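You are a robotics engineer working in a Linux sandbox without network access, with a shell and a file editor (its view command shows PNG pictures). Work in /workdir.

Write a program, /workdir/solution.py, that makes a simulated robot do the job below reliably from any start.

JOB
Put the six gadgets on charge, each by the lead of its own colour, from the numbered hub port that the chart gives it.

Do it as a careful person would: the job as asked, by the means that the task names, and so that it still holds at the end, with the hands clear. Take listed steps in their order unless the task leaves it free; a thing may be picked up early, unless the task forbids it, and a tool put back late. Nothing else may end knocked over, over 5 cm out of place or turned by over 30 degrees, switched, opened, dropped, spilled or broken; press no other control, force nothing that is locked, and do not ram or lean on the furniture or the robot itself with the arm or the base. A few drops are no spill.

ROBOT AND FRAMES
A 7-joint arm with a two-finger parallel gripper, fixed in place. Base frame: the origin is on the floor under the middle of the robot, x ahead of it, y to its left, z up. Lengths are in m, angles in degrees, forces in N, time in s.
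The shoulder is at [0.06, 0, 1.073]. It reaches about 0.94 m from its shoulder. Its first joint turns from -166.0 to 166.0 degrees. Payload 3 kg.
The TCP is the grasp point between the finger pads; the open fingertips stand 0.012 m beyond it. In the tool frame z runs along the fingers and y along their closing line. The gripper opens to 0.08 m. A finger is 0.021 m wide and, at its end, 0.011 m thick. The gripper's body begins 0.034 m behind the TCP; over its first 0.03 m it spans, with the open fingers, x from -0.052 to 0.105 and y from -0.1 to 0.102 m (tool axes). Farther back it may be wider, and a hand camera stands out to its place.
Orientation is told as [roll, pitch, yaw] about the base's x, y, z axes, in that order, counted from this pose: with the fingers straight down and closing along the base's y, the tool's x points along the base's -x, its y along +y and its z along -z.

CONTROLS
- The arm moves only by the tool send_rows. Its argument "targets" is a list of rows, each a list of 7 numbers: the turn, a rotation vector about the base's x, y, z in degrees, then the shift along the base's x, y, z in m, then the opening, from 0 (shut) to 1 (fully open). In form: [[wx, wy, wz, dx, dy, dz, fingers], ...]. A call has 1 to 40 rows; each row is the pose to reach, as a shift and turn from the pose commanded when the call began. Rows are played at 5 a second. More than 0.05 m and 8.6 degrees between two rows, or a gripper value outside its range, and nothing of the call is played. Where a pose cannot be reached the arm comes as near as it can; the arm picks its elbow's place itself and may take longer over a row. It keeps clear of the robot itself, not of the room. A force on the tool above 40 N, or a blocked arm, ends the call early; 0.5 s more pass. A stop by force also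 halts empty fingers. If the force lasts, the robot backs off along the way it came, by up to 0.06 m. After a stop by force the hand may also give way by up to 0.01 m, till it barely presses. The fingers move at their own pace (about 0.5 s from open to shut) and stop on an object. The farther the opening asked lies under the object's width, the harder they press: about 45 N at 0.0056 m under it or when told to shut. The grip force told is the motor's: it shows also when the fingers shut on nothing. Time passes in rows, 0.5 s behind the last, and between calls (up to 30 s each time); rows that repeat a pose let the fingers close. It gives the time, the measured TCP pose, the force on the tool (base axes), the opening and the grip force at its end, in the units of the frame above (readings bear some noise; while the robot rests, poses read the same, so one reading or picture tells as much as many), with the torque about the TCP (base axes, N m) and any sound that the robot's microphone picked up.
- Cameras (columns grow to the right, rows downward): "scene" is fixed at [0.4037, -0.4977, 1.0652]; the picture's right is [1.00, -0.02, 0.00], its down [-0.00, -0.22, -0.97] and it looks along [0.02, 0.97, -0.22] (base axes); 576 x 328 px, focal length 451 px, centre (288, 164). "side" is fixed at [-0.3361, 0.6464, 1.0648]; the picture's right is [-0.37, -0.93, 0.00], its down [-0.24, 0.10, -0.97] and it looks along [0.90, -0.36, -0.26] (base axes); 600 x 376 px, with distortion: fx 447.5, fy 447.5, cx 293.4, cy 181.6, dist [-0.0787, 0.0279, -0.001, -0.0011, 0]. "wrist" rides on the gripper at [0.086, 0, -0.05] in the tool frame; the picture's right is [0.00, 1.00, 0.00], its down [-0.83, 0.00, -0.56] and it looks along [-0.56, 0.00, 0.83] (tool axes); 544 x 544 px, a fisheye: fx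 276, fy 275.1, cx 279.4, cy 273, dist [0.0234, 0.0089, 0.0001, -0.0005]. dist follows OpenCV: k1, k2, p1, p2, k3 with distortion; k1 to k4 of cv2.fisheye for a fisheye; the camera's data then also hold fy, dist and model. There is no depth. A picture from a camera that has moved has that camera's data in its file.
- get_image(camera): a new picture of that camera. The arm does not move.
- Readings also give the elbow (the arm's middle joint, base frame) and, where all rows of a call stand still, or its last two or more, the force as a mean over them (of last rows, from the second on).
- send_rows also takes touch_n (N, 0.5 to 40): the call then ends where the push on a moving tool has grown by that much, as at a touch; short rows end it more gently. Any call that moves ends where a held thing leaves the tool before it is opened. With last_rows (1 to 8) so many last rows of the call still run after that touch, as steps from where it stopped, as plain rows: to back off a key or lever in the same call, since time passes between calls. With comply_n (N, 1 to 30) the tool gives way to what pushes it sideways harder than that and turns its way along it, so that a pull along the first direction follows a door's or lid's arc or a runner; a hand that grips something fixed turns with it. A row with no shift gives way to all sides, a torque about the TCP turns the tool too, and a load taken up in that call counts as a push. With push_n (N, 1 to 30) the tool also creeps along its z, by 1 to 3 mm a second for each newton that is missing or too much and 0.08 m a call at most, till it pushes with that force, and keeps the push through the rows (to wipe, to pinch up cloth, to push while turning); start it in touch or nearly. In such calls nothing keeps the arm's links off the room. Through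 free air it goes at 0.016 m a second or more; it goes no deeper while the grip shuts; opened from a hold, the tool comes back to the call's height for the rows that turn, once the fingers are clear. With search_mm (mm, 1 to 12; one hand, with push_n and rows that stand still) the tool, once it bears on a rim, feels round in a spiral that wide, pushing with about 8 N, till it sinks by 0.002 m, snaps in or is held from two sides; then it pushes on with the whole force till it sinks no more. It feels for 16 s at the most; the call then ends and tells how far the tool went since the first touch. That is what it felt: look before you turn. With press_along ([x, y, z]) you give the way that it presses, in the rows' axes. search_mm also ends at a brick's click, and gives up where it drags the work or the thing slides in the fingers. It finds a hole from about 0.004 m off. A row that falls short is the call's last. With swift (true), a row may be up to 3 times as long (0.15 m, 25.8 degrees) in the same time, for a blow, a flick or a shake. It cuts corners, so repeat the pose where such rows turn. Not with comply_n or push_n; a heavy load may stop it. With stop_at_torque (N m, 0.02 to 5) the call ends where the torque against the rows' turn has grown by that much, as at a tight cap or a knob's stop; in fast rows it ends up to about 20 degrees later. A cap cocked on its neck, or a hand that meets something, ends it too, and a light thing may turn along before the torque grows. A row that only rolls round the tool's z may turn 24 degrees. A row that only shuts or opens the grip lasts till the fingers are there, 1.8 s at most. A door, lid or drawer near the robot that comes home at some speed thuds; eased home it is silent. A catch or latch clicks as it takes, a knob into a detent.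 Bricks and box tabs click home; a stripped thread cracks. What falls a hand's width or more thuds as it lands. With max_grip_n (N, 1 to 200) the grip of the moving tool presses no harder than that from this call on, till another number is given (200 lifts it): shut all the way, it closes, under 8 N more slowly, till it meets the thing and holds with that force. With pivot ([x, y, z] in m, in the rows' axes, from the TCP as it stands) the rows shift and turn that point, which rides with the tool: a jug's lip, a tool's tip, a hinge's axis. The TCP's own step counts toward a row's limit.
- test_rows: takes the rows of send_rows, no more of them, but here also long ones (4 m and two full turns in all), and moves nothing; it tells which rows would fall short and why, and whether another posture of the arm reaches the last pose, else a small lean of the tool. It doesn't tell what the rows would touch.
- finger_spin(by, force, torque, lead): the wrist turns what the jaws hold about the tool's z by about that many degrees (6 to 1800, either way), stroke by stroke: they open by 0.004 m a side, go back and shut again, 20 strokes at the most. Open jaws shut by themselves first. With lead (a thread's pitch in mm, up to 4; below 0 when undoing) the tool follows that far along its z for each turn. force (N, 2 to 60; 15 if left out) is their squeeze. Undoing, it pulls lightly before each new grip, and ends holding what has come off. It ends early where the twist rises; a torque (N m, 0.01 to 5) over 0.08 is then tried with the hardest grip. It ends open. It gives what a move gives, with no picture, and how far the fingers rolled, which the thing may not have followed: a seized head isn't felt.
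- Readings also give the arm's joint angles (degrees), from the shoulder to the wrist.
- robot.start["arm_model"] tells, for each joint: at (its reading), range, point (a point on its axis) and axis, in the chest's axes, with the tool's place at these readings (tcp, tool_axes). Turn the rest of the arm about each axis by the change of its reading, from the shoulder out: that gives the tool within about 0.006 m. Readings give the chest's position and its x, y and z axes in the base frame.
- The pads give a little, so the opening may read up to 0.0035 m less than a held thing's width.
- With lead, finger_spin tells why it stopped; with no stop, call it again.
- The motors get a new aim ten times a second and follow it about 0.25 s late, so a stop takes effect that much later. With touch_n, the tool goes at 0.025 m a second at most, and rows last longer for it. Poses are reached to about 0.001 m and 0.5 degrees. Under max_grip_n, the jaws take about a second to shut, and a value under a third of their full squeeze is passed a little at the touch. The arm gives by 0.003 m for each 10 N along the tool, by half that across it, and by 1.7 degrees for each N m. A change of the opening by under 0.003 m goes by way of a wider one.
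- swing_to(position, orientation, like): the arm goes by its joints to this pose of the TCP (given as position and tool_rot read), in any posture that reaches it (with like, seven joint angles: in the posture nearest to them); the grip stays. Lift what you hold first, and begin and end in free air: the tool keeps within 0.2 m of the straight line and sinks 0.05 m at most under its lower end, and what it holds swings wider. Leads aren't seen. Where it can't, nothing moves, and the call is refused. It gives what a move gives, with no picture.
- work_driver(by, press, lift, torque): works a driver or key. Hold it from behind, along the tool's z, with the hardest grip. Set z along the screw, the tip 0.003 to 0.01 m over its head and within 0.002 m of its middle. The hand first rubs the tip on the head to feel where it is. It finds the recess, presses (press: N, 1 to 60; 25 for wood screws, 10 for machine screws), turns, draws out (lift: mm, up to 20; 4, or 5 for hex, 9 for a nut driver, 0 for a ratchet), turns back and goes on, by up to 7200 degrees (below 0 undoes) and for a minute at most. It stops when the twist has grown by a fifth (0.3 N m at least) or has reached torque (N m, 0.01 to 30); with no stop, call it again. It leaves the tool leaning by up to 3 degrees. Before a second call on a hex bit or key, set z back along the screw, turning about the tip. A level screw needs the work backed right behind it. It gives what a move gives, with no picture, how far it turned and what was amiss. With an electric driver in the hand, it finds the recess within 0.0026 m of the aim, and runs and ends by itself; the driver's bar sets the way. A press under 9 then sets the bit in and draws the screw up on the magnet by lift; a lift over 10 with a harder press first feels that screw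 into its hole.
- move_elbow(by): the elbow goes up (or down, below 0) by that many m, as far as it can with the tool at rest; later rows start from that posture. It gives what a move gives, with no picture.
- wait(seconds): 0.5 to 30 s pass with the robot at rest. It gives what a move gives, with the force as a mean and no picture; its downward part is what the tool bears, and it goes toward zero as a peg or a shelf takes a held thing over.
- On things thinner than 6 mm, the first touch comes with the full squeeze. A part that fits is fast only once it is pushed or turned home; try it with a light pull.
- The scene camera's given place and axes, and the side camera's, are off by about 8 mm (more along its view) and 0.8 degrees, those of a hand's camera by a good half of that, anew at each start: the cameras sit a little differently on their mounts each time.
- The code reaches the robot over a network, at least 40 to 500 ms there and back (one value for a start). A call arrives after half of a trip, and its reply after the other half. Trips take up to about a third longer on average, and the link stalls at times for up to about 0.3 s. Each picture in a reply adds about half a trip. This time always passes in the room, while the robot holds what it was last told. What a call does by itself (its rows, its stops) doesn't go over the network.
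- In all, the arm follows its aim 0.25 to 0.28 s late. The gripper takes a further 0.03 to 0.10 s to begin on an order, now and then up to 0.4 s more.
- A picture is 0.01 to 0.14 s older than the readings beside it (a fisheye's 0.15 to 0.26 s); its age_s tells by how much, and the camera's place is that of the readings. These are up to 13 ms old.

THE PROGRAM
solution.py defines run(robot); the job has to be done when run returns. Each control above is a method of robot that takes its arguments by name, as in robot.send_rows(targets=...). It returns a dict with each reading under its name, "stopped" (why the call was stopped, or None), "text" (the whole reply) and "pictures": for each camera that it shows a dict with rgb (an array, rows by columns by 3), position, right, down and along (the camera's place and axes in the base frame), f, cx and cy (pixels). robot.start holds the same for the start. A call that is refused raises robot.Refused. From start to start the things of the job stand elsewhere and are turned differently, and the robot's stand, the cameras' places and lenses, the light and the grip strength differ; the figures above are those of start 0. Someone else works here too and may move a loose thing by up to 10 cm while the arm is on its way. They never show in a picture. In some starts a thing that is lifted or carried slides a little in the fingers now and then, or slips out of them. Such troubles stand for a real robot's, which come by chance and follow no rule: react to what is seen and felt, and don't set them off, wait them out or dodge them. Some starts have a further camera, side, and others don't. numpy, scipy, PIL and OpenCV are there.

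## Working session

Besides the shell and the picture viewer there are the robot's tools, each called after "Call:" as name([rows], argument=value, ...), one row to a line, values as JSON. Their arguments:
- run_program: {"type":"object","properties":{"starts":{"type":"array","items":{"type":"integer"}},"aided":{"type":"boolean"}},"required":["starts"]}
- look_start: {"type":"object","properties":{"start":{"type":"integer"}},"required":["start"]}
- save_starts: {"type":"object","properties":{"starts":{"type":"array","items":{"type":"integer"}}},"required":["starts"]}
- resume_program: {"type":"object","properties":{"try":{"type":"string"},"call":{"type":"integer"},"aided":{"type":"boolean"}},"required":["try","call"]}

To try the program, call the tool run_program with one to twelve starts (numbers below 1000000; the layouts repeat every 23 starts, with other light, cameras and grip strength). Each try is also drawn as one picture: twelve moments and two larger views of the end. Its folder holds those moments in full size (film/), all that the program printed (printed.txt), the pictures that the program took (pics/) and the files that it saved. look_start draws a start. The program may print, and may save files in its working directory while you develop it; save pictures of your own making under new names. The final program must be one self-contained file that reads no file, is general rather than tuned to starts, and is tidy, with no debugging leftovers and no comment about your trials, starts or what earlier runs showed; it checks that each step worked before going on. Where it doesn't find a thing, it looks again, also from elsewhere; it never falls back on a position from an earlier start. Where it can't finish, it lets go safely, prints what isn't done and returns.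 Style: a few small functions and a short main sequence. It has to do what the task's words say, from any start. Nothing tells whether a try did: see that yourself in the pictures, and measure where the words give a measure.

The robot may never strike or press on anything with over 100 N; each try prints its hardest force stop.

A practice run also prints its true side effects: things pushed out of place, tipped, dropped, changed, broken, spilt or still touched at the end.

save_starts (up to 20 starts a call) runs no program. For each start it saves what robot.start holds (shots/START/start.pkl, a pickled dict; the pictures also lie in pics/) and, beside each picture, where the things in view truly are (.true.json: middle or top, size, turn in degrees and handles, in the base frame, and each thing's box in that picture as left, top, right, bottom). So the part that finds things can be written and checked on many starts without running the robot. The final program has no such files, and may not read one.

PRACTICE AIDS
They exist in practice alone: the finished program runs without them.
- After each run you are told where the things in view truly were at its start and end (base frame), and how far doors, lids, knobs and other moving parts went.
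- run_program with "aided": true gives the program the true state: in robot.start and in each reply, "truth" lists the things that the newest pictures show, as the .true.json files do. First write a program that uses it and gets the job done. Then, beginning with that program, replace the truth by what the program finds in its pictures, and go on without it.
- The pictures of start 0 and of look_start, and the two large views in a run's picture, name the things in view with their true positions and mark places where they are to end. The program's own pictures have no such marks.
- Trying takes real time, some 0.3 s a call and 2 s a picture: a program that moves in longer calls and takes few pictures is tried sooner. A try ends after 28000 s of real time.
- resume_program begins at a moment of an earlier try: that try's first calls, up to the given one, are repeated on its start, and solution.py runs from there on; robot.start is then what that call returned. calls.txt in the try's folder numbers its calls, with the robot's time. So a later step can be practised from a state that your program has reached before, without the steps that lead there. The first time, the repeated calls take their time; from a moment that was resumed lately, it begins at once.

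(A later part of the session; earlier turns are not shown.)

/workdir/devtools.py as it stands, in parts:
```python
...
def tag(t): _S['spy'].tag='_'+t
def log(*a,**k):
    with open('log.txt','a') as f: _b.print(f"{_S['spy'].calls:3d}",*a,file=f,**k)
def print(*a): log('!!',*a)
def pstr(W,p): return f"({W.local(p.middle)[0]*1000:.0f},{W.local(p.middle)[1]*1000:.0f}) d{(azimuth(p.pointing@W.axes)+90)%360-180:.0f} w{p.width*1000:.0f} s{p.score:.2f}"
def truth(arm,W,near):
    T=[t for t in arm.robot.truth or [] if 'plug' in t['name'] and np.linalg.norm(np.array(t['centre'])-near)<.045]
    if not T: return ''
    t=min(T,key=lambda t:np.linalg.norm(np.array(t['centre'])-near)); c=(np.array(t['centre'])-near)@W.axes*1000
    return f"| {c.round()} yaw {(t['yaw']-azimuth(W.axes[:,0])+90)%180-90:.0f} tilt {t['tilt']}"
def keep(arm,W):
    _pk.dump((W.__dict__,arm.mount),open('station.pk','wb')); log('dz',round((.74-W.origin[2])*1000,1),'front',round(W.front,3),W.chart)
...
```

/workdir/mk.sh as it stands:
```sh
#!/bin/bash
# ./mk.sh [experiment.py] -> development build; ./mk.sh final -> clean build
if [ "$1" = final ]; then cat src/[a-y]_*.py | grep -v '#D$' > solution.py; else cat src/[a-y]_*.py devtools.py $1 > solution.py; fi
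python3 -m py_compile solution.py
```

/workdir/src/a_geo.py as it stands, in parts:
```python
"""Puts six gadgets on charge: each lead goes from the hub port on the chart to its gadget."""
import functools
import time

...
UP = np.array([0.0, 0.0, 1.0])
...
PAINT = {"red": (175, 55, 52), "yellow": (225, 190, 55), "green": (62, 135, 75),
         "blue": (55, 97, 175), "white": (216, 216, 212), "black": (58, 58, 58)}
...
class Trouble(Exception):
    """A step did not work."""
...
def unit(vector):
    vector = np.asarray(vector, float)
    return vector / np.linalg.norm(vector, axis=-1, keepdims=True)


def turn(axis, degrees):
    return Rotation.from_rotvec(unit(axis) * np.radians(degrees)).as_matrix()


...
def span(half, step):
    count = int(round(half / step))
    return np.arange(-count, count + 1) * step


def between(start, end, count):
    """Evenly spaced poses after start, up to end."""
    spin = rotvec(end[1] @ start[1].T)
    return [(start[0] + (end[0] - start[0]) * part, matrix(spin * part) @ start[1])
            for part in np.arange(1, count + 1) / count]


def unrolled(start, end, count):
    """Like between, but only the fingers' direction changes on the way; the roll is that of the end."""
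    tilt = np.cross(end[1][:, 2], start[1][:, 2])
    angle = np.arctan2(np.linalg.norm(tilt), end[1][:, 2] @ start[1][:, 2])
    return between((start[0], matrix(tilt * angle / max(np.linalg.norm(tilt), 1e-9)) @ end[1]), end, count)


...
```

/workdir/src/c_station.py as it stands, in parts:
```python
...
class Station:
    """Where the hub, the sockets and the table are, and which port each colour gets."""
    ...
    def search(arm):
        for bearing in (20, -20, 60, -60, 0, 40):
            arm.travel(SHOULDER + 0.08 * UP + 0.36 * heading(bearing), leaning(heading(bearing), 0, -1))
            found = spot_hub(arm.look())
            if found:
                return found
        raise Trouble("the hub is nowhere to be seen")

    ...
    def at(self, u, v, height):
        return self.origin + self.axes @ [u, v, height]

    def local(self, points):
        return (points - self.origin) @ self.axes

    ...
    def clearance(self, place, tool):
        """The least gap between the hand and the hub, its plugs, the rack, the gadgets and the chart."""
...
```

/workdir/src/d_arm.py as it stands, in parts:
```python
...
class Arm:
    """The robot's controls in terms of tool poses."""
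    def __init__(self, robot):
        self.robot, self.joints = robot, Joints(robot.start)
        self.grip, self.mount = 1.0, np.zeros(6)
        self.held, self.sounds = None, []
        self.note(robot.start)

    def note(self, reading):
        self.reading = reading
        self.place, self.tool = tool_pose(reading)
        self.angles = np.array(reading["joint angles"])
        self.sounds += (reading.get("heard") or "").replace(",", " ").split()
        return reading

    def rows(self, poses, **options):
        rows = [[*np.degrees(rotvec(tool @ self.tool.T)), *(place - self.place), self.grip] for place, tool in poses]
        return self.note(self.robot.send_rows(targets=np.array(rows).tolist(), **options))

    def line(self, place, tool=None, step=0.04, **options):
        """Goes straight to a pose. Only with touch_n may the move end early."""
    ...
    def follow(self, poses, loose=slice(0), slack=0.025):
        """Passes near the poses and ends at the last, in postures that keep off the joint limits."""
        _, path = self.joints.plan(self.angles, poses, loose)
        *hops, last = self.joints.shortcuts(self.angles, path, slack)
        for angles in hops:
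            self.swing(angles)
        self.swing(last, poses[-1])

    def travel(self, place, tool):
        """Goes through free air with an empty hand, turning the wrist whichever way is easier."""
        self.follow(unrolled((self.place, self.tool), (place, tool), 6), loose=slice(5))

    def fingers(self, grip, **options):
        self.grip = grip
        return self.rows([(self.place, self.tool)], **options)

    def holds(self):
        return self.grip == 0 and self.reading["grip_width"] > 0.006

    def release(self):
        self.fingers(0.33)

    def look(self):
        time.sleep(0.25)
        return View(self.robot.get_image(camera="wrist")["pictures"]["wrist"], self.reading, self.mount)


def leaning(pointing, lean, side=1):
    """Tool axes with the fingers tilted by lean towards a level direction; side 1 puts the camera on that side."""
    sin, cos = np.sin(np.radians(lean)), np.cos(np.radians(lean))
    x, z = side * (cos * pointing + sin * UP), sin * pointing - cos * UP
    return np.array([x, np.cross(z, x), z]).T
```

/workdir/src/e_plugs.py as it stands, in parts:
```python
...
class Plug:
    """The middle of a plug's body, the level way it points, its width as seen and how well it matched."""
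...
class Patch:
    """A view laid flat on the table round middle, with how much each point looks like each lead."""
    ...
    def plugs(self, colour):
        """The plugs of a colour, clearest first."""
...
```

```bash
cd /workdir && cp -r src src_v1 && python3 - <<'EOF'
import re
s=open('src/d_arm.py').read()
s=s.replace("self.held, self.sounds = None, []","self.held, self.heard = None, collections.Counter()")
s=s.replace("""self.sounds += (reading.get("heard") or "").replace(",", " ").split()""","""self.heard.update((reading.get("heard") or "").replace(",", " ").split())""")
open('src/d_arm.py','w').write(s)
s=open('src/a_geo.py').read()
s=s.replace("import functools\n","import collections\nimport functools\n")
open('src/a_geo.py','w').write(s)
EOF
cat > src/f_job.py <<'EOF'


# ---------------------------------------------------------------- finding a plug

LEAN = 45
End = collections.namedtuple("End", "name width flat reach")
HUB_END = End("hub", 0.016, (0.0140, 0.0156), 0.0265)
GADGET_END = End("gadget", 0.013, (0.0108, 0.0123), 0.0245)


class Lead:
    """A lead's holes, its ends that are still loose and where its plugs have been tried in vain."""

    def __init__(self, colour, station):
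        self.colour = colour
        self.holes = {HUB_END: station.ports[station.chart[colour]], GADGET_END: station.sockets[colour]}
        self.loose, self.tries, self.spots, self.doubts = [HUB_END, GADGET_END], 0, [], []

    def anchor(self):
        """The hole that holds the other end, or None."""
        return next((hole for end, hole in self.holes.items() if end not in self.loose), None)


def crowding(place, others, radius):
    return sum(np.exp(-np.sum((place - other)[:2] ** 2) / radius ** 2) for other in others)


def overview(arm, station, u=0.0, v=-0.11, height=0.25):
    arm.travel(station.at(u, v, height), leaning(station.away, 0, -1))
    tag('ov')  #D
    return Patch(arm.look(), station, station.at(0, -0.13, 0), (0.46, 0.17), 0.001)


def close_look(arm, station, colour, guess):
    """The plug near a guess as two close views show it, with its true height; or None."""
    across, rays, seen = np.cross(UP, guess.pointing), [], []
    for side in np.array([1, -1]) * (1 if across @ (arm.place - guess.middle) > 0 else -1):
        u, v, _ = station.local(guess.middle + 0.04 * side * across)
        arm.travel(station.at(u, min(v + 0.06, -0.1), 0.13), leaning(station.away, 0, -1))
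        tag('cl')  #D
        patch = Patch(arm.look(), station, guess.middle, (0.07, 0.07), 0.0005)
        near = [plug for plug in patch.plugs(colour) if np.linalg.norm(plug.middle - guess.middle) < 0.025]
        if not near:
            return None
        seen.append(near[0])
        rays.append((patch.eye - near[0].middle) / (patch.eye - near[0].middle)[2])
    weights = np.array([across, 0.3 * guess.pointing])
    gap, spread = weights @ (seen[0].middle - seen[1].middle), weights @ (rays[1] - rays[0])
    lift = np.clip(gap @ spread / (spread @ spread), 0, 0.06)
    log('    pair', [pstr(station, p) for p in seen], 'lift', round(1000 * gap @ spread / (spread @ spread), 1), 'res', (1000 * (gap - lift * spread)).round(1))  #D
    if np.linalg.norm(gap - lift * spread) > 0.003 or seen[0].pointing @ seen[1].pointing < 0.7:
        return None
    return Plug(np.mean([plug.middle + lift * ray for plug, ray in zip(seen, rays)], 0),
                unit(seen[0].pointing + seen[1].pointing),
                np.mean([plug.width for plug in seen]) * (1 - lift / 0.175), np.mean([plug.score for plug in seen]))


def find_plug(arm, station, lead, table):
    """The lead's plug that is to go in next, and the table round it; looks from several places."""
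    def promise(plug):
        wrong_end = len(lead.loose) == 2 and 0.0105 < plug.width < 0.0142
        return plug.score + 10 * plug.width - 0.3 * wrong_end - 0.15 * crowding(plug.middle, lead.doubts, 0.015)

    found = []
    for place in [None, (-0.2, -0.15, 0.22), (0.2, -0.15, 0.22), (0, -0.17, 0.18)]:
        table = overview(arm, station, *place) if place else table
        guesses = sorted(table.plugs(lead.colour), key=lambda plug: -plug.score - 40 * plug.width)
        log('  see', [pstr(station, plug) for plug in guesses])  #D
        for guess in guesses[:3]:
            plug = close_look(arm, station, lead.colour, guess)
            if plug and grasp_pose(arm, station, plug, 0):
                found.append(plug)
                if promise(plug) > 0.75:
                    return plug, table
        if found and promise(max(found, key=promise)) > 0.62:
            break
    if not found:
        raise Trouble("no plug of it shows within reach")
    return max(found, key=promise), table


# ---------------------------------------------------------------- taking and laying a plug

def grasp_pose(arm, station, plug, lean):
    """(place, tool, skew) of the easiest grasp across a plug's body as it lies on the table, or None."""
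    best, found = 99, None
    for skew in (0, 6, -6, 12, -12, 18, -18):
        if best < abs(skew) / 3 + 1.5:
            break
        pointing = turn(UP, skew) @ plug.pointing
        for side in (1,) if lean else (1, -1):
            tool = leaning(pointing, lean, side)
            place = plug.middle - 0.0072 * np.sin(np.radians(lean)) * pointing
            place[2] = station.origin[2] + (0.0157 if lean else 0.012)
            postures = arm.joints.postures((place, tool)) if station.clearance(place, tool) > 0.004 else []
            cost = postures[0][0] + abs(skew) / 3 + 0.3 * (tool[:, 0] @ station.away > 0) if postures else 99
            if cost < best:
                best, found = cost, (place, tool, skew)
    return found


def lies_ready(arm, station, lead, plug, table):
    """Whether a plug can be taken with a leaning hand, as it must be for plugging."""
    anchor, lift = lead.anchor(), station.local(plug.middle)[2] - 0.004
    clutter = table.clutter(lead.colour, plug.middle, plug.pointing)
    stretched = anchor is None or np.linalg.norm((plug.middle - anchor)[:2]) > 0.225
    log('  plug', pstr(station, plug), 'lift', round(lift * 1000, 1), 'clutter', round(clutter, 2), truth(arm, station, plug.middle))  #D
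    return (stretched and plug.width > lead.loose[0].width - 0.0025 and lift < 0.007 + 0.001 * lead.tries
            and clutter < 0.4 + 0.15 * lead.tries and grasp_pose(arm, station, plug, LEAN) is not None)


def take(arm, station, plug, lean):
    """Grips a plug. A leaning hand first presses it flat on the table with a light grip."""
    place, tool, skew = grasp_pose(arm, station, plug, lean)
    lift = station.local(plug.middle)[2] - 0.004
    arm.travel(place + (0.12 + lift) * UP, tool)
    arm.fingers((max(plug.width, 0.013) + 0.009 + 0.025 * abs(np.sin(np.radians(skew)))) / 0.08)
    arm.line(place + (0.012 + lift) * UP, tool, step=0.025)
    arm.line(place + (0.003 + lift if lean else max(lift, 0.001)) * UP, tool, step=0.0015, touch_n=2)
    log('    down', round((arm.place[2] - place[2]) * 1000, 1)) if arm.reading['stopped'] else 0  #D
    if lean:
        arm.fingers(0, max_grip_n=3)
        w0 = arm.reading['grip_width'], arm.reading['finger_force']  #D
        arm.line(place, tool, step=0.001, touch_n=9)
        log('    press', w0, round((arm.place[2] - place[2]) * 1000, 1), arm.reading['ft_force'])  #D
    arm.fingers(0, max_grip_n=200)
    log('   took lean', lean, 'skew', skew, 'above', round((arm.place[2] - place[2]) * 1000, 1), 'w', arm.reading['grip_width'])  #D
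    if not arm.holds():
        raise Trouble("the fingers shut on nothing")
    level = unit(tool[:, 0] * [1, 1, 0])
    arm.held = (tool.T @ level * np.sign(level @ plug.pointing),
                arm.place[2] - station.origin[2] - 0.004 - (0 if lean else lift))
    arm.line(arm.place + 0.03 * UP, step=0.015)


def clear_spot(arm, station, lead, table):
    """A place and direction for the held plug from which a leaning hand can take it."""
    anchor, here, spots = lead.anchor(), station.local(arm.place), []
    pointing = unit(arm.tool @ arm.held[0] * [1, 1, 0] + 0.3 * station.away)
    for v in [station.front + 0.04] + ([-0.22] if anchor is not None else [-0.2, -0.16, -0.12]):
        for u in span(0.36, 0.005):
            middle = station.at(u, v, 0.004)
            if anchor is None:
                way, effort = unit(pointing + (middle - arm.place) * [4, 4, 0]), np.hypot(u - here[0], v - here[1]) / 0.3
            else:
                way, length = unit((middle - anchor) * [1, 1, 0]), np.linalg.norm(middle - anchor)
                effort = ((length - 0.285) / 0.06) ** 2 + abs(u - here[0]) + 3 * (v - station.front) + 9 * (length > 0.305)
            cost = effort + 0.5 * crowding(middle, lead.spots, 0.03) + 1.5 * table.clutter(lead.colour, middle, way)
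            spots.append((cost, Plug(middle, way, 0, 0)))
    for cost, spot in sorted(spots, key=lambda entry: entry[0])[:60]:
        if cost < 9 and grasp_pose(arm, station, spot, LEAN):
            log('   spot', pstr(station, spot), 'cost', round(cost, 2))  #D
            return spot
    raise Trouble("there is no room to lay the plug")


def lay_down(arm, station, spot):
    """Lays the held plug at the spot, nose first, so that its cable trails behind it."""
    (way, height), here = arm.held, station.local(arm.place)
    tool = leaning(spot.pointing, np.degrees(np.arcsin(way[2])), np.sign(way[0]))
    place, poses = spot.middle + height * UP, [(arm.place, arm.tool)]
    if here[1] > -0.05:
        poses += between(poses[-1], (station.at(here[0], -0.12, here[2] + 0.02), leaning(station.away, 0, -1)), 4)
    arm.follow(poses[1:] + between(poses[-1], (place + 0.035 * UP - 0.03 * spot.pointing, tool), 4))
    arm.line(place + 0.01 * UP, tool, step=0.01)
    arm.line(place, tool, step=0.002, touch_n=2)
    arm.release()


def topple(arm, station, side):
    """With a fingertip, tips the plug that stands on its edge between the open fingers."""
    tip = (arm.tool[2, 2] * 0.012 - abs(arm.tool[2, 0]) * 0.0105)
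    arm.line(np.append(arm.place[:2], station.origin[2] + 0.0095 - tip), step=0.005)
    arm.line(arm.place + side * 0.021 * arm.tool[:, 1], step=0.005)


def restage(arm, station, lead, table):
    """Lays the held plug where it is better to take, flat side down."""
    on_edge, spot = arm.reading["grip_width"] < 0.0095, clear_spot(arm, station, lead, table)
    lead.spots.append(spot.middle)
    lay_down(arm, station, spot)
    if on_edge:
        log('   topple', (-1) ** len(lead.spots))  #D
        topple(arm, station, (-1) ** len(lead.spots))
    arm.line(arm.place + 0.1 * UP)


# ---------------------------------------------------------------- plugging in

def carry_free(arm, station, port):
    """Lifts the whole lead clear of the table and trails it up to the port."""
    here, u, tool = station.local(arm.place), station.local(port)[0], leaning(station.away, LEAN, -1)
    high = station.at(here[0], -0.16, 0.40), arm.tool
    poses = between((arm.place, arm.tool), high, 4) + unrolled(high, (station.at(u, -0.25, 0.36), tool), 6)
    poses += [(station.at(u, v, height), tool) for v, height in
              [(-0.27, 0.28), (-0.22, 0.25), (-0.15, 0.22), (-0.08, 0.17), (-0.0125, 0.1)]]
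    arm.follow(poses, loose=slice(3, 10))


def carry_tied(arm, station, hole):
    """Takes a plug whose other end is in over its hole, the short way."""
    here, goal = station.local(arm.place), station.local(hole) + [0, -arm.held[1], 0.05]
    midway = station.at((here[0] + goal[0]) / 2, -0.10, goal[2] + 0.01), leaning(station.away, 0, -1)
    arm.follow(between((arm.place, arm.tool), midway, 4)
               + between(midway, (station.at(*goal), leaning(station.away, LEAN, -1)), 5))


def plug_in(arm, station, hole, end):
    """Pushes the held plug into the hole, feeling round for it if need be, until it snaps home."""
    tool, snaps = leaning(station.away, LEAN, -1), arm.heard["snap"]
    rim = hole - (arm.held[1] - 0.0008) * station.away + end.reach * UP
    def st(t): log('   ', t, ((arm.place - rim) @ station.axes * 1000).round(1), 'snap' * (arm.heard['snap'] - snaps), arm.reading['grip_width'], *([truth(arm, station, hole)] if t == 'above' else []))  #D
    for aside in (0, -0.003, 0.003):
        if not arm.holds():
            raise Trouble("the plug has slipped out of the fingers")
        arm.line(rim + aside * station.away + 0.007 * UP, tool, step=0.015)
        tag('above'); arm.look(); st('above')  #D
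        arm.line(arm.place - 0.024 * UP, step=0.002, touch_n=17)
        st('push')  #D
        if arm.heard["snap"] == snaps:
            arm.rows([(arm.place, arm.tool)] * 3, push_n=16, search_mm=3, press_along=[0, 0, -1])
            st('search')  #D
        if arm.heard["snap"] == snaps:
            arm.line(arm.place - 0.012 * UP, step=0.002, touch_n=20)
            st('push')  #D
        if arm.heard["snap"] > snaps:
            return
        arm.rows(between((arm.place, arm.tool), (arm.place + 0.018 * UP, arm.tool), 3))
    raise Trouble("the plug does not snap home")


def withdraw(arm, station):
    """Opens the fingers and takes the hand back over the open table."""
    arm.release()
    arm.rows(between((arm.place, arm.tool), (arm.place - 0.05 * arm.tool[:, 2] + 0.02 * UP, arm.tool), 4))
    u, v, height = station.local(arm.place)
    arm.follow(between((arm.place, arm.tool), (station.at(u, min(v, -0.12), max(0.2, height)), arm.tool), 3))


# ---------------------------------------------------------------- the job

def attempt(arm, station, lead, table):
    """Plugs in the lead's next end, or else lays that plug better for the next attempt."""
    end = lead.loose[0]
    plug, table = find_plug(arm, station, lead, table)
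    lean = LEAN if lies_ready(arm, station, lead, plug, table) else 0
    lead.doubts.append(plug.middle)
    try:
        take(arm, station, plug, lean)
        if lean and end.flat[0] < arm.reading["grip_width"] < end.flat[1]:
            (carry_free if lead.anchor() is None else carry_tied)(arm, station, lead.holes[end])
            plug_in(arm, station, lead.holes[end], end)
            lead.loose.remove(end)
            lead.tries, lead.spots, lead.doubts = 0, [], []
            return withdraw(arm, station)
    except Trouble as trouble:
        print(f"{lead.colour} lead: {trouble}")
    if arm.holds():
        restage(arm, station, lead, table)
    else:
        withdraw(arm, station)


def next_lead(leads, table):
    """A lead that is half done, else the one that lies freest; those that resist have to wait."""
    burdens = table.burdens()
    return min(leads, key=lambda lead: burdens[lead.colour] + 5 * np.linalg.norm(np.subtract(*lead.holes.values())[:2])
               + 9 * len(lead.loose) + 12 * (lead.tries // 7))


def run(robot):
    arm = Arm(robot)
    station = Station(arm)
    keep(arm, station)  #D
    leads = [Lead(colour, station) for colour in PAINT]
    while left := [lead for lead in leads if lead.loose and lead.tries < 7]:
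        table = overview(arm, station)
        lead = next_lead(left, table)
        lead.tries += 1
        log('==', lead.colour, lead.loose[0].name, lead.tries, 't', arm.reading['time'])  #D
        try:
            attempt(arm, station, lead, table)
        except Trouble as trouble:
            print(f"{lead.colour} lead: {trouble}")
            lead.tries += 2
            withdraw(arm, station)
    arm.travel(station.at(0, -0.15, 0.32), leaning(station.away, 20))
    tag('end'); arm.look()  #D
    for lead in leads:
        for end in lead.loose:
            print(f"Not done: the {lead.colour} lead's {end.name} plug is not in")
EOF
./mk.sh && python3 -c "import sys; print(sys.version)"
```

```text
3.13.15 (main, Aug  5 2026, 12:25:43) [GCC 15.3.0]
```

Call:
run_program(starts=[0,3,6,13,21], aided=true)

```text
start 0: the program ran to its end; ended at 1096 s after 565 calls; force stops 0; side effects: none; picture: runs/019_start0/film.png
truly, at the start (base frame, m): charging lead middle [0.45, 0.244, 0.742]; hub plug middle [0.492, 0.332, 0.744], turned -23.0 degrees; gadget plug middle [0.54, 0.311, 0.744], turned -23.0 degrees; charging lead middle [0.146, 0.497, 0.742]; hub plug middle [0.232, 0.563, 0.744], turned -67.0 degrees; gadget plug middle [0.252, 0.515, 0.744], turned -67.0 degrees; charging lead middle [0.534, 0.105, 0.742]; hub plug middle [0.624, 0.165, 0.744], turned -70.0 degrees; gadget plug middle [0.641, 0.116, 0.744], turned -70.0 degrees; charging lead middle [0.248, 0.389, 0.742]; hub plug middle [0.333, 0.456, 0.744], turned -66.0 degrees; gadget plug middle [0.354, 0.408, 0.744], turned -66.0 degrees; charging lead middle [0.357, 0.349, 0.742]; hub plug middle [0.423, 0.435, 0.744], turned -52.0 degrees; gadget plug middle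 [0.455, 0.394, 0.744], turned -52.0 degrees; charging lead middle [0.451, 0.166, 0.742]
truly, at the end (base frame, m): charging lead middle [0.438, 0.56, 0.836]; hub plug middle [0.46, 0.495, 0.778], turned 134.0 degrees; gadget plug middle [0.384, 0.663, 0.856], turned 135.0 degrees; charging lead middle [0.36, 0.551, 0.771]; hub plug middle [0.417, 0.537, 0.778], turned 136.0 degrees; gadget plug middle [0.379, 0.612, 0.748], turned -102.0 degrees; charging lead middle [0.584, 0.474, 0.851]; hub plug middle [0.545, 0.41, 0.778], turned 134.0 degrees; gadget plug middle [0.532, 0.514, 0.837], turned -45.0 degrees; charging lead middle [0.542, 0.496, 0.867]; hub plug middle [0.502, 0.452, 0.778], turned 136.0 degrees; gadget plug middle [0.606, 0.44, 0.856], turned 135.0 degrees; charging lead middle [0.621, 0.385, 0.84]; hub plug middle [0.63, 0.325, 0.778], turned 136.0 degrees; gadget plug middle [0.681, 0.365, 0.851], turned 136.0 degrees; charging lead middle [0.655, 0.301, 0.885]

start 3: the program ran to its end; ended at 1512 s after 887 calls; force stops 0; side effects: none; picture: runs/019_start3/film.png
truly, at the start (base frame, m): charging lead middle [0.478, 0.214, 0.742]; hub plug middle [0.485, 0.322, 0.744], turned -18.0 degrees; gadget plug middle [0.535, 0.305, 0.744], turned -18.0 degrees; charging lead middle [0.3, 0.363, 0.745]; hub plug middle [0.311, 0.474, 0.744], turned -16.0 degrees; gadget plug middle [0.359, 0.45, 0.744], turned -20.0 degrees; charging lead middle [0.677, 0.095, 0.742]; hub plug middle [0.738, 0.184, 0.744], turned -48.0 degrees; gadget plug middle [0.772, 0.145, 0.744], turned -48.0 degrees; charging lead middle [0.335, 0.356, 0.743]; hub plug middle [0.421, 0.42, 0.744], turned -70.0 degrees; gadget plug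 middle [0.442, 0.372, 0.744], turned -66.0 degrees; charging lead middle [0.5, 0.279, 0.746]; hub plug middle [0.561, 0.368, 0.744], turned -51.0 degrees; gadget plug middle [0.593, 0.327, 0.744], turned -51.0 degrees; charging lead middle [0.532, 0.118, 0.742]
truly, at the end (base frame, m): charging lead middle [0.566, 0.544, 0.879]; hub plug middle [0.566, 0.46, 0.778], turned 135.0 degrees; gadget plug middle [0.49, 0.627, 0.856], turned -45.0 degrees; charging lead middle [0.444, 0.482, 0.777]; hub plug middle [0.523, 0.502, 0.778], turned 135.0 degrees; gadget plug middle [0.302, 0.483, 0.747], turned -39.0 degrees; charging lead middle [0.59, 0.432, 0.8]; hub plug middle [0.605, 0.287, 0.748], turned -33.0 degrees; gadget plug middle [0.637, 0.48, 0.837], turned -44.0 degrees; charging lead middle [0.59, 0.306, 0.768]; hub plug middle [0.608, 0.417, 0.778], turned 135.0 degrees; gadget plug middle [0.511, 0.181, 0.744], turned 95.0 degrees; charging lead middle [0.754, 0.163, 0.785]; hub plug middle [0.736, 0.29, 0.778], turned 134.0 degrees; gadget plug middle [0.682, 0.017, 0.744], turned -42.0 degrees; charging lead middle [0.757, 0.267, 0.873]

start 6: the program ran to its end; ended at 1478 s after 874 calls; force stops 0; side effects: none; picture: runs/019_start6/film.png
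truly, at the start (base frame, m): charging lead middle [0.465, 0.35, 0.743]; hub plug middle [0.507, 0.458, 0.744], turned -32.0 degrees; gadget plug middle [0.535, 0.417, 0.744], turned -28.0 degrees; charging lead middle [0.302, 0.634, 0.742]; hub plug middle [0.327, 0.74, 0.744], turned -27.0 degrees; gadget plug middle [0.373, 0.715, 0.744], turned -27.0 degrees; charging lead middle [0.611, 0.194, 0.742]; hub plug middle [0.669, 0.286, 0.744], turned -46.0 degrees; gadget plug middle [0.704, 0.248, 0.744], turned -46.0 degrees; charging lead middle [0.258, 0.449, 0.742]; hub plug middle [0.319, 0.538, 0.744], turned -48.0 degrees; gadget plug middle [0.353, 0.498, 0.744], turned -48.0 degrees; charging lead middle [0.356, 0.457, 0.742]; hub plug middle [0.424, 0.544, 0.744], turned -55.0 degrees; gadget plug middle [0.453, 0.501, 0.744], turned -55.0 degrees; charging lead middle [0.485, 0.296, 0.743]
truly, at the end (base frame, m): charging lead middle [0.411, 0.398, 0.747]; hub plug middle [0.431, 0.309, 0.749], turned 119.0 degrees; gadget plug middle [0.507, 0.48, 0.744], turned 99.0 degrees; charging lead middle [0.384, 0.584, 0.762]; hub plug middle [0.452, 0.644, 0.778], turned 136.0 degrees; gadget plug middle [0.408, 0.433, 0.744], turned -151.0 degrees; charging lead middle [0.613, 0.556, 0.859]; hub plug middle [0.579, 0.516, 0.778], turned 134.0 degrees; gadget plug middle [0.566, 0.619, 0.841], turned 134.0 degrees; charging lead middle [0.456, 0.609, 0.783]; hub plug middle [0.538, 0.558, 0.78], turned 135.0 degrees; gadget plug middle [0.296, 0.614, 0.745], turned 73.0 degrees; charging lead middle [0.688, 0.415, 0.823]; hub plug middle [0.665, 0.432, 0.778], turned 136.0 degrees; gadget plug middle [0.716, 0.472, 0.851], turned -45.0 degrees; charging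 lead middle [0.459, 0.437, 0.743]

start 13: the program ran to its end; ended at 997 s after 571 calls; force stops 0; side effects: none; picture: runs/019_start13/film.png
truly, at the start (base frame, m): charging lead middle [0.415, 0.253, 0.742]; hub plug middle [0.49, 0.331, 0.744], turned -58.0 degrees; gadget plug middle [0.517, 0.286, 0.744], turned -58.0 degrees; charging lead middle [0.199, 0.41, 0.743]; hub plug middle [0.224, 0.522, 0.744], turned -23.0 degrees; gadget plug middle [0.254, 0.49, 0.744], turned -16.0 degrees; charging lead middle [0.51, 0.14, 0.742]; hub plug middle [0.61, 0.181, 0.744], turned -81.0 degrees; gadget plug middle [0.617, 0.13, 0.744], turned -81.0 degrees; charging lead middle [0.237, 0.365, 0.743]; hub plug middle [0.303, 0.443, 0.744], turned -57.0 degrees; gadget plug middle [0.339, 0.411, 0.744], turned -53.0 degrees; charging lead middle [0.36, 0.299, 0.742]; hub plug middle [0.414, 0.393, 0.744], turned -45.0 degrees; gadget plug middle [0.451, 0.356, 0.744], turned -45.0 degrees; charging lead middle [0.432, 0.141, 0.743]
truly, at the end (base frame, m): charging lead middle [0.404, 0.595, 0.825]; hub plug middle [0.46, 0.495, 0.778], turned 136.0 degrees; gadget plug middle [0.384, 0.663, 0.856], turned 135.0 degrees; charging lead middle [0.44, 0.623, 0.869]; hub plug middle [0.417, 0.537, 0.778], turned 136.0 degrees; gadget plug middle [0.458, 0.589, 0.901], turned 135.0 degrees; charging lead middle [0.497, 0.488, 0.823]; hub plug middle [0.545, 0.41, 0.778], turned 136.0 degrees; gadget plug middle [0.533, 0.516, 0.837], turned 135.0 degrees; charging lead middle [0.55, 0.501, 0.858]; hub plug middle [0.502, 0.453, 0.778], turned 135.0 degrees; gadget plug middle [0.605, 0.442, 0.859], turned 138.0 degrees; charging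 lead middle [0.618, 0.387, 0.839]; hub plug middle [0.63, 0.325, 0.778], turned 135.0 degrees; gadget plug middle [0.679, 0.367, 0.853], turned 137.0 degrees; charging lead middle [0.693, 0.348, 0.866]

start 21: the program ran to its end; ended at 1024 s after 619 calls; force stops 0; side effects: none; picture: runs/019_start21/film.png
truly, at the start (base frame, m): charging lead middle [0.547, 0.274, 0.742]; hub plug middle [0.576, 0.378, 0.744], turned -29.0 degrees; gadget plug middle [0.621, 0.352, 0.744], turned -29.0 degrees; charging lead middle [0.293, 0.537, 0.742]; hub plug middle [0.368, 0.616, 0.744], turned -57.0 degrees; gadget plug middle [0.395, 0.572, 0.744], turned -57.0 degrees; charging lead middle [0.605, 0.064, 0.74]; hub plug middle [0.636, 0.167, 0.744], turned -31.0 degrees; gadget plug middle [0.681, 0.14, 0.744], turned -31.0 degrees; charging lead middle [0.37, 0.428, 0.742]; hub plug middle [0.432, 0.516, 0.744], turned -49.0 degrees; gadget plug middle [0.466, 0.476, 0.744], turned -49.0 degrees; charging lead middle [0.481, 0.359, 0.742]; hub plug middle [0.507, 0.464, 0.744], turned -28.0 degrees; gadget plug middle [0.552, 0.439, 0.744], turned -28.0 degrees; charging lead middle [0.623, 0.202, 0.742]
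truly, at the end (base frame, m): charging lead middle [0.561, 0.611, 0.883]; hub plug middle [0.565, 0.531, 0.778], turned 135.0 degrees; gadget plug middle [0.49, 0.698, 0.856], turned -45.0 degrees; charging lead middle [0.369, 0.351, 0.743]; hub plug middle [0.32, 0.458, 0.746], turned -55.0 degrees; gadget plug middle [0.412, 0.375, 0.744], turned 97.0 degrees; charging lead middle [0.694, 0.484, 0.867]; hub plug middle [0.651, 0.446, 0.778], turned 135.0 degrees; gadget plug middle [0.638, 0.55, 0.836], turned -45.0 degrees; charging lead middle [0.658, 0.533, 0.86]; hub plug middle [0.608, 0.488, 0.777], turned 136.0 degrees; gadget plug middle [0.712, 0.475, 0.856], turned 135.0 degrees; charging lead middle [0.752, 0.387, 0.823]; hub plug middle [0.736, 0.361, 0.778], turned 135.0 degrees; gadget plug middle [0.786, 0.402, 0.854], turned -48.0 degrees; charging lead middle [0.762, 0.34, 0.879]
```

```bash
cd /workdir && cat > lg.py <<'EOF'
import sys,re
# condensed log: one line per attempt.  lg.py [-a] [-f] RUN...   (-a all detail, -f only failures)
fl=[a for a in sys.argv[1:] if a[0]=='-']
for f in [a for a in sys.argv[1:] if a[0]!='-']:
    print('#####',f); out=[]
    for l in open('runs/'+f+'/log.txt'):
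        l=l.rstrip(); n=l.split()[0] if l.split() else ''
        if re.search('UNLIKE|REFUSED|burdens| dz ',l): continue
        if '-a' not in fl and re.search(' pair | see | press ',l): continue
        l=re.sub(r"[\[\]']",'',l); l=re.sub(r'\.(?=\s|$)','',l); l=re.sub(' +',' ',l).strip()
        if '==' in l or not out: out.append(re.sub(r' t [\d.]+','',l).replace('== ','')); continue
        l=l[len(n):].strip()
        if '-a' not in fl:
            l=re.sub(r'\| \S+ \S+ \S+ yaw \S+ ','',l) if l.startswith('plug') else l
            l=re.sub(r'above \S+ \S+ \S+ 0.0\d+','in',l); l=re.sub(r' cost .*| w0 s0.00','',l); l=re.sub(r'^(push|search) \S+ \S+ (\S+)( snap)? 0.0\d+',r'\1 \2\3',l)
            l=l.replace('clutter ','c').replace('lift ','h').replace('tilt ','t').replace('took lean ','L').replace(' skew 0','').replace('above ','^').replace('w 0.0','w').replace('plug (','(').replace('yaw ','y').replace('| ','')
        out[-1]+=' ; '+l[:120]
    for l in out:
        if '-f' in fl and 'snap' in l and not re.search('!!|STOP|HEARD',l): continue
        print(l)
EOF
python3 lg.py 019_start0 019_start13 019_start21
```

```text
##### 019_start0
22 blue hub 1 ; (-301,-116) d-21 w14 s0.89 h1.3 c0.35 t90 ; L45 ^4.7 w145 ; in -1 -0 25 y1 t0 ; push -9.2 snap
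52 blue gadget 1 ; (-195,-157) d-163 w11 s0.85 h1.2 c0.08 t90 ; down 1.4 ; L0 ^1.4 w114 ; spot (-290,-244) d150
70 blue gadget 2 ; (-256,-157) d-175 w11 s0.84 h0.3 c0.16 t90 ; L0 ^2.5 w114 ; spot (-335,-220) d140
88 blue gadget 3 ; (-289,-158) d173 w11 s0.85 h1.1 c0.18 t90 ; L0 ^2.8 w118 ; spot (-245,-244) d159
106 blue gadget 4 ; (-233,-155) d-166 w11 s0.85 h1.3 c0.11 t90 ; L0 ^0.8 w114 ; spot (10,-244) d-147
123 blue gadget 5 ; (-22,-189) d-123 w11 s0.86 h1.4 c0.25 t87 ; L45 ^3.7 w113 ; in 0 -1 23 y0 t1 ; !! blue lead: the arm fell short ; spot (-170,-244) d175 ; STOP swing_to the held thing left the tool; the commanded pose is now the measured one 0.3992, 0.5305, 0.9008 -1.0, -1.6 ; HEARD pop, thud ; !! blue lead: the arm was stopped (the held thing left the tool; the commanded pose is now the measured one)
147 green hub 1 ; (257,-120) d-25 w14 s0.89 h1.1 c0.53 t90 ; L45 skew 6 ^2.6 w146 ; in 1 -1 24 y-1 t1 ; push -7.9 snap
180 green gadget 1 ; (127,-210) d175 w11 s0.85 h1.2 c0.46 t91 ; L45 ^4.3 w111 ; in -0 -1 22 y0 t1 ; push -2.7 ; search -5.1 snap
209 white hub 1 ; (-74,-74) d-7 w14 s0.85 h4.3 c0.0 t90 ; L45 ^5.2 w145 ; in 1 -0 25 y1 t1 ; push -8.4 snap
246 white gadget 1 ; (123,-196) d-167 w10 s0.80 h6.1 c0.9 t84 ; L0 ^5.7 w115 ; spot (5,-244) d149
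263 white gadget 2 ; (19,-217) d169 w10 s0.81 h4.6 c0.0 t90 ; L0 ^5.4 w115 ; spot (-40,-220) d139
280 white gadget 3 ; (-27,-205) d155 w10 s0.81 h5.1 c0.0 t90 ; L0 ^5.2 w116 ; spot (290,-244) d-150
299 white gadget 4 ; (261,-193) d-132 w11 s0.85 h3.2 c0.07 t90 ; L0 ^3.5 w116 ; spot (335,-220) d-140
317 white gadget 5 ; (307,-166) d-120 w11 s0.84 h2.0 c0.05 t90 ; L45 ^3.8 w114 ; in -0 -0 25 y0 t1 ; push -2.7 snap
345 yellow hub 1 ; (-154,-120) d-21 w15 s0.90 h1.2 c0.29 t90 ; L45 ^3.9 w15 ; in 0 -3 25 y1 t1 ; push -9.8 snap
381 yellow gadget 1 ; (-81,-177) d-175 w12 s0.87 h0.0 c0.12 t90 ; L0 ^1.1 w116 ; spot (-170,-244) d150
398 yellow gadget 2 ; (-149,-203) d175 w12 s0.86 h0.8 c0.15 t90 ; L45 ^1.9 w119 ; in -0 0 20 y0 t1 ; push -3.5 snap
426 red hub 1 ; (49,-95) d22 w14 s0.88 h1.3 c0.18 t90 ; L45 ^3.9 w145 ; in -1 -1 24 y-1 t0 ; push -9.5 snap
461 red gadget 1 ; (-5,-231) d-180 w11 s0.84 h0.8 c0.12 t90 ; L45 ^1.9 w114 ; in 0 1 20 y0 t1 ; push -4.9 snap
484 black hub 1 ; (109,-137) d1 w16 s0.87 h0.0 c0.23 ; L45 ^2.3 w146 ; in ; push -8.8 snap
516 black gadget 1 ; (158,-138) d168 w9 s0.84 h0.5 c0.0 ; L0 ^1.9 w066 ; spot (230,-244) d-150 ; topple -1
535 black gadget 2 ; (226,-240) d-169 w12 s0.77 h0.1 c0.12 ; L45 ^1.1 w117 ; in ; push -0.6 ; search -5.1 snap ; !! Not done: the blue leads gadget plug is not in ; END t 1094.4
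##### 019_start13
22 white hub 1 ; (-50,-109) d1 w15 s0.86 h2.3 c0.0 t90 ; L45 skew -12 ^1.7 w151 ; in -1 2 22 y-0 t1 ; push -8.8 snap
55 white gadget 1 ; (106,-182) d-158 w11 s0.82 h1.9 c0.54 t87 ; down 7.1 ; L0 ^7.1 w ; !! white lead: the fingers shut on nothing
69 white gadget 2 ; (111,-179) d-158 w9 s0.80 h1.9 c0.74 t86 ; down 7.3 ; STOP send_rows stopped in row 1: the held thing left the tool; the commanded pose is now the measured one 0.475, 0.2257, ; L0 ^7.4 w ; !! white lead: the fingers shut on nothing
83 white gadget 3 ; (114,-178) d-157 w10 s0.80 h0.7 c0.74 t86 ; down 7.0 ; L0 ^7.0 w ; !! white lead: the fingers shut on nothing
99 white gadget 4 ; (113,-179) d-160 w9 s0.81 h1.1 c0.9 t86 ; down 7.1 ; L0 ^7.2 w116 ; spot (290,-243) d-150
139 white gadget 5 ; (264,-200) d-131 w11 s0.83 h2.7 c0.28 t87 ; L45 ^-0.6 w117 ; in -0 2 23 y-0 t0 ; !! white lead: the arm fell short ; spot (-30,-220) d141 ; STOP swing_to the held thing left the tool; the commanded pose is now the measured one 0.6341, 0.3286, 0.8494 -3.7, -0.8 ; !! white lead: the arm was stopped (the held thing left the tool; the commanded pose is now the measured one)
163 blue hub 1 ; (-275,-151) d22 w14 s0.89 h0.4 c0.16 t90 ; L45 skew -6 ^0.9 w145 ; in 1 2 24 y1 t0 ; push -10 snap
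201 blue gadget 1 ; (-201,-192) d-165 w12 s0.87 h1.8 c0.46 t86 ; down 2.2 ; L0 ^2.4 w117 ; spot (-290,-243) d150
219 blue gadget 2 ; (-278,-209) d175 w11 s0.85 h0.0 c0.14 t90 ; L45 ^0.8 w117 ; in -0 2 24 y-0 t1 ; push -8.9 snap
242 yellow hub 1 ; (-189,-147) d-32 w15 s0.90 h0.4 c0.28 t90 ; L45 ^-0.4 w146 ; in 1 2 23 y-0 t3 ; push -10.4 snap
276 yellow gadget 1 ; (-92,-176) d-179 w12 s0.87 h0.0 c0.14 t90 ; L0 ^-0.5 w118 ; spot (-170,-243) d150
293 yellow gadget 2 ; (-152,-205) d173 w12 s0.86 h0.0 c0.16 t90 ; L45 ^1.2 w115 ; in 1 2 22 y-0 t1 ; !! yellow lead: the arm fell short ; spot (-215,-220) d140 ; STOP swing_to the held thing left the tool; the commanded pose is now the measured one 0.5636, 0.3883, 0.8613 1.1, 0.2,  ; !! yellow lead: the arm was stopped (the held thing left the tool; the commanded pose is now the measured one)
316 yellow gadget 5 ; !! yellow lead: no plug of it shows within reach
328 red hub 1 ; (47,-99) d-13 w14 s0.88 h0.5 c0.25 t90 ; L45 skew -6 ^0.4 w148 ; in 0 2 21 y-0 t1 ; push -8.3 snap
359 red gadget 1 ; (-136,-175) d-157 w12 s0.85 h0.0 c0.17 t90 ; L0 ^1.2 w119 ; spot (-230,-243) d150
377 red gadget 2 ; (-213,-198) d180 w12 s0.85 h0.0 c0.18 t90 ; L45 ^0.5 w117 ; in 0 2 24 y-0 t1 ; push -8.8 snap
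400 black hub 1 ; (128,-163) d-4 w16 s0.79 h0.0 c0.25 ; L45 ^1.6 w151 ; in ; push -8.6 snap
432 black gadget 1 ; (170,-199) d166 w14 s0.79 h0.0 c0.29 ; L0 ^1.8 w117 ; spot (-50,-243) d150
449 black gadget 2 ; (-34,-201) d132 w12 s0.74 h0.0 c0.13 ; L45 ^0.5 w117 ; in ; !! black lead: the arm fell short ; spot (265,-243) d-144 ; STOP swing_to the held thing left the tool; the commanded pose is now the measured one 0.705, 0.2609, 0.876 -4.1, 0.4, 4 ; !! black lead: the arm was stopped (the held thing left the tool; the commanded pose is now the measured one)
474 black gadget 5 ; !! black lead: no plug of it shows within reach
486 green hub 1 ; (234,-120) d-41 w14 s0.89 h0.0 c0.39 t90 ; L45 ^1.1 w146 ; in -1 2 22 y1 t1 ; push -8.6 snap
520 green gadget 1 ; (-16,-188) d-159 w12 s0.86 h0.0 c0.16 t90 ; L0 ^0.4 w116 ; spot (-110,-243) d150
537 green gadget 2 ; (-103,-228) d168 w12 s0.85 h0.0 c0.17 t90 ; L45 ^1.4 w113 ; in 0 2 22 y-0 t1 ; push -7 snap ; !! Not done: the yellow leads gadget plug is not in ; !! Not done: the white leads gadget plug is not in ; !! Not done: the black leads gadget plug is not in ; END t 996.5
##### 019_start21
26 white hub 1 ; (-84,-93) d17 w15 s0.85 h2.6 c0.0 t90 ; L45 ^0.7 w15 ; in -0 0 25 y-0 t0 ; push -8.9 snap
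56 white gadget 1 ; (191,-188) d176 w12 s0.83 h3.6 c1.0 t90 ; down 7.1 ; L0 ^7.1 w118 ; spot (5,-245) d149
75 white gadget 2 ; (15,-213) d133 w10 s0.82 h4.7 c0.08 t90 ; L0 ^5.8 w119 ; spot (-40,-220) d139
92 white gadget 3 ; (-14,-177) d121 w11 s0.81 h3.8 c0.0 t90 ; L45 ^0.8 w121 ; in 0 0 23 y-0 t3 ; !! white lead: the arm fell short ; spot (320,-245) d-145 ; STOP swing_to the held thing left the tool; the commanded pose is now the measured one 0.7314, 0.3644, 0.8459 -2.9, -0.8 ; !! white lead: the arm was stopped (the held thing left the tool; the commanded pose is now the measured one)
116 white gadget 6 ; !! white lead: no plug of it shows within reach
128 blue hub 1 ; (-292,-84) d-12 w15 s0.88 h4.4 c0.28 t90 ; L45 ^2.1 w148 ; in 1 -0 24 y1 t1 ; push -8.3 snap
159 blue gadget 1 ; (-189,-162) d-162 w12 s0.86 h2.9 c0.38 t90 ; down 4.3 ; L0 ^4.5 w137 ; spot (-285,-245) d151
179 blue gadget 2 ; (-242,-156) d-168 w11 s0.86 h3.1 c0.09 t90 ; L0 ^3.6 w115 ; spot (-335,-220) d140
199 blue gadget 3 ; (-289,-158) d173 w11 s0.86 h1.9 c0.17 t90 ; L0 ^1.8 w116 ; spot (-240,-245) d160
216 blue gadget 4 ; (-230,-155) d-166 w11 s0.86 h1.8 c0.06 t90 ; L0 ^1.5 w12 ; spot (-15,-245) d-151
237 blue gadget 5 ; (-60,-172) d-121 w11 s0.86 h0.2 c0.06 t88 ; L0 ^1.2 w118 ; spot (-60,-245) d-160 ; HEARD pop
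259 blue gadget 6 ; (-142,-104) d-38 w15 s0.89 h3.6 c0.76 t90 ; down 8.6 ; L0 ^9.1 w ; !! blue lead: the fingers shut on nothing
273 blue gadget 7 ; (-142,-105) d-39 w15 s0.89 h4.7 c0.8 t90 ; down 8.7 ; L0 ^9.1 w001 ; !! blue lead: the fingers shut on nothing
287 yellow hub 1 ; (-177,-110) d-6 w15 s0.89 h1.7 c0.26 t90 ; L45 ^1.6 w148 ; in -1 -1 25 y1 t0 ; push -9.3 snap
318 yellow gadget 1 ; (-89,-186) d-165 w12 s0.88 h1.1 c0.28 t90 ; L0 ^1.6 w116 ; spot (-165,-245) d151
338 yellow gadget 2 ; (-138,-185) d-179 w12 s0.87 h0.3 c0.12 t90 ; L0 ^1.0 w117 ; spot (-125,-245) d159
357 yellow gadget 3 ; (-121,-226) d-177 w12 s0.87 h1.4 c0.12 t90 ; L45 ^1.0 w118 ; in 1 -0 22 y-0 t1 ; push -7 snap
379 green hub 1 ; (216,-211) d14 w15 s0.90 h1.0 c0.89 t90 ; down 4.0 ; L0 ^4.2 w149 ; spot (245,-245) d5
396 black hub 1 ; (157,-92) d3 w15 s0.87 h0.4 c0.22 ; L45 ^1.9 w148 ; in ; push -10 snap
427 black gadget 1 ; (129,-177) d152 w12 s0.77 h0.4 c0.1 ; down 0.7 ; L0 ^0.7 w117 ; spot (205,-245) d-155
448 black gadget 2 ; (202,-241) d180 w12 s0.79 h0.0 c0.11 t90 ; L45 ^0.9 w117 ; in ; push -5.8 snap
472 red hub 1 ; (26,-104) d15 w14 s0.89 h1.7 c0.18 t90 ; L45 ^0.9 w148 ; in -1 -0 27 y-0 t1 ; push -9.8 snap
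503 red gadget 1 ; (-30,-183) d167 w11 s0.85 h1.7 c0.19 t90 ; L0 ^1.0 w118 ; spot (45,-245) d-151
523 red gadget 2 ; (43,-242) d-171 w11 s0.85 h1.0 c0.12 t90 ; L45 ^0.9 w12 ; in 1 0 21 y-0 t1 ; push -4.8 snap
547 green hub 2 ; (244,-244) d4 w15 s0.90 h1.8 c0.51 t90 ; L45 ^1.4 w145 ; in 0 -0 27 y-0 t4 ; push -9.9 snap
577 green gadget 1 ; (1,-212) d157 w11 s0.84 h0.2 c0.15 t90 ; down 0.9 ; L0 ^0.8 w12 ; spot (165,-245) d-151
594 green gadget 2 ; (160,-233) d-169 w11 s0.86 h1.4 c0.23 t92 ; L45 ^1.0 w119 ; in 0 -1 22 y-0 t0 ; push -4.8 snap ; !! Not done: the blue leads gadget plug is not in ; !! Not done: the white leads gadget plug is not in ; END t 1023.1
```

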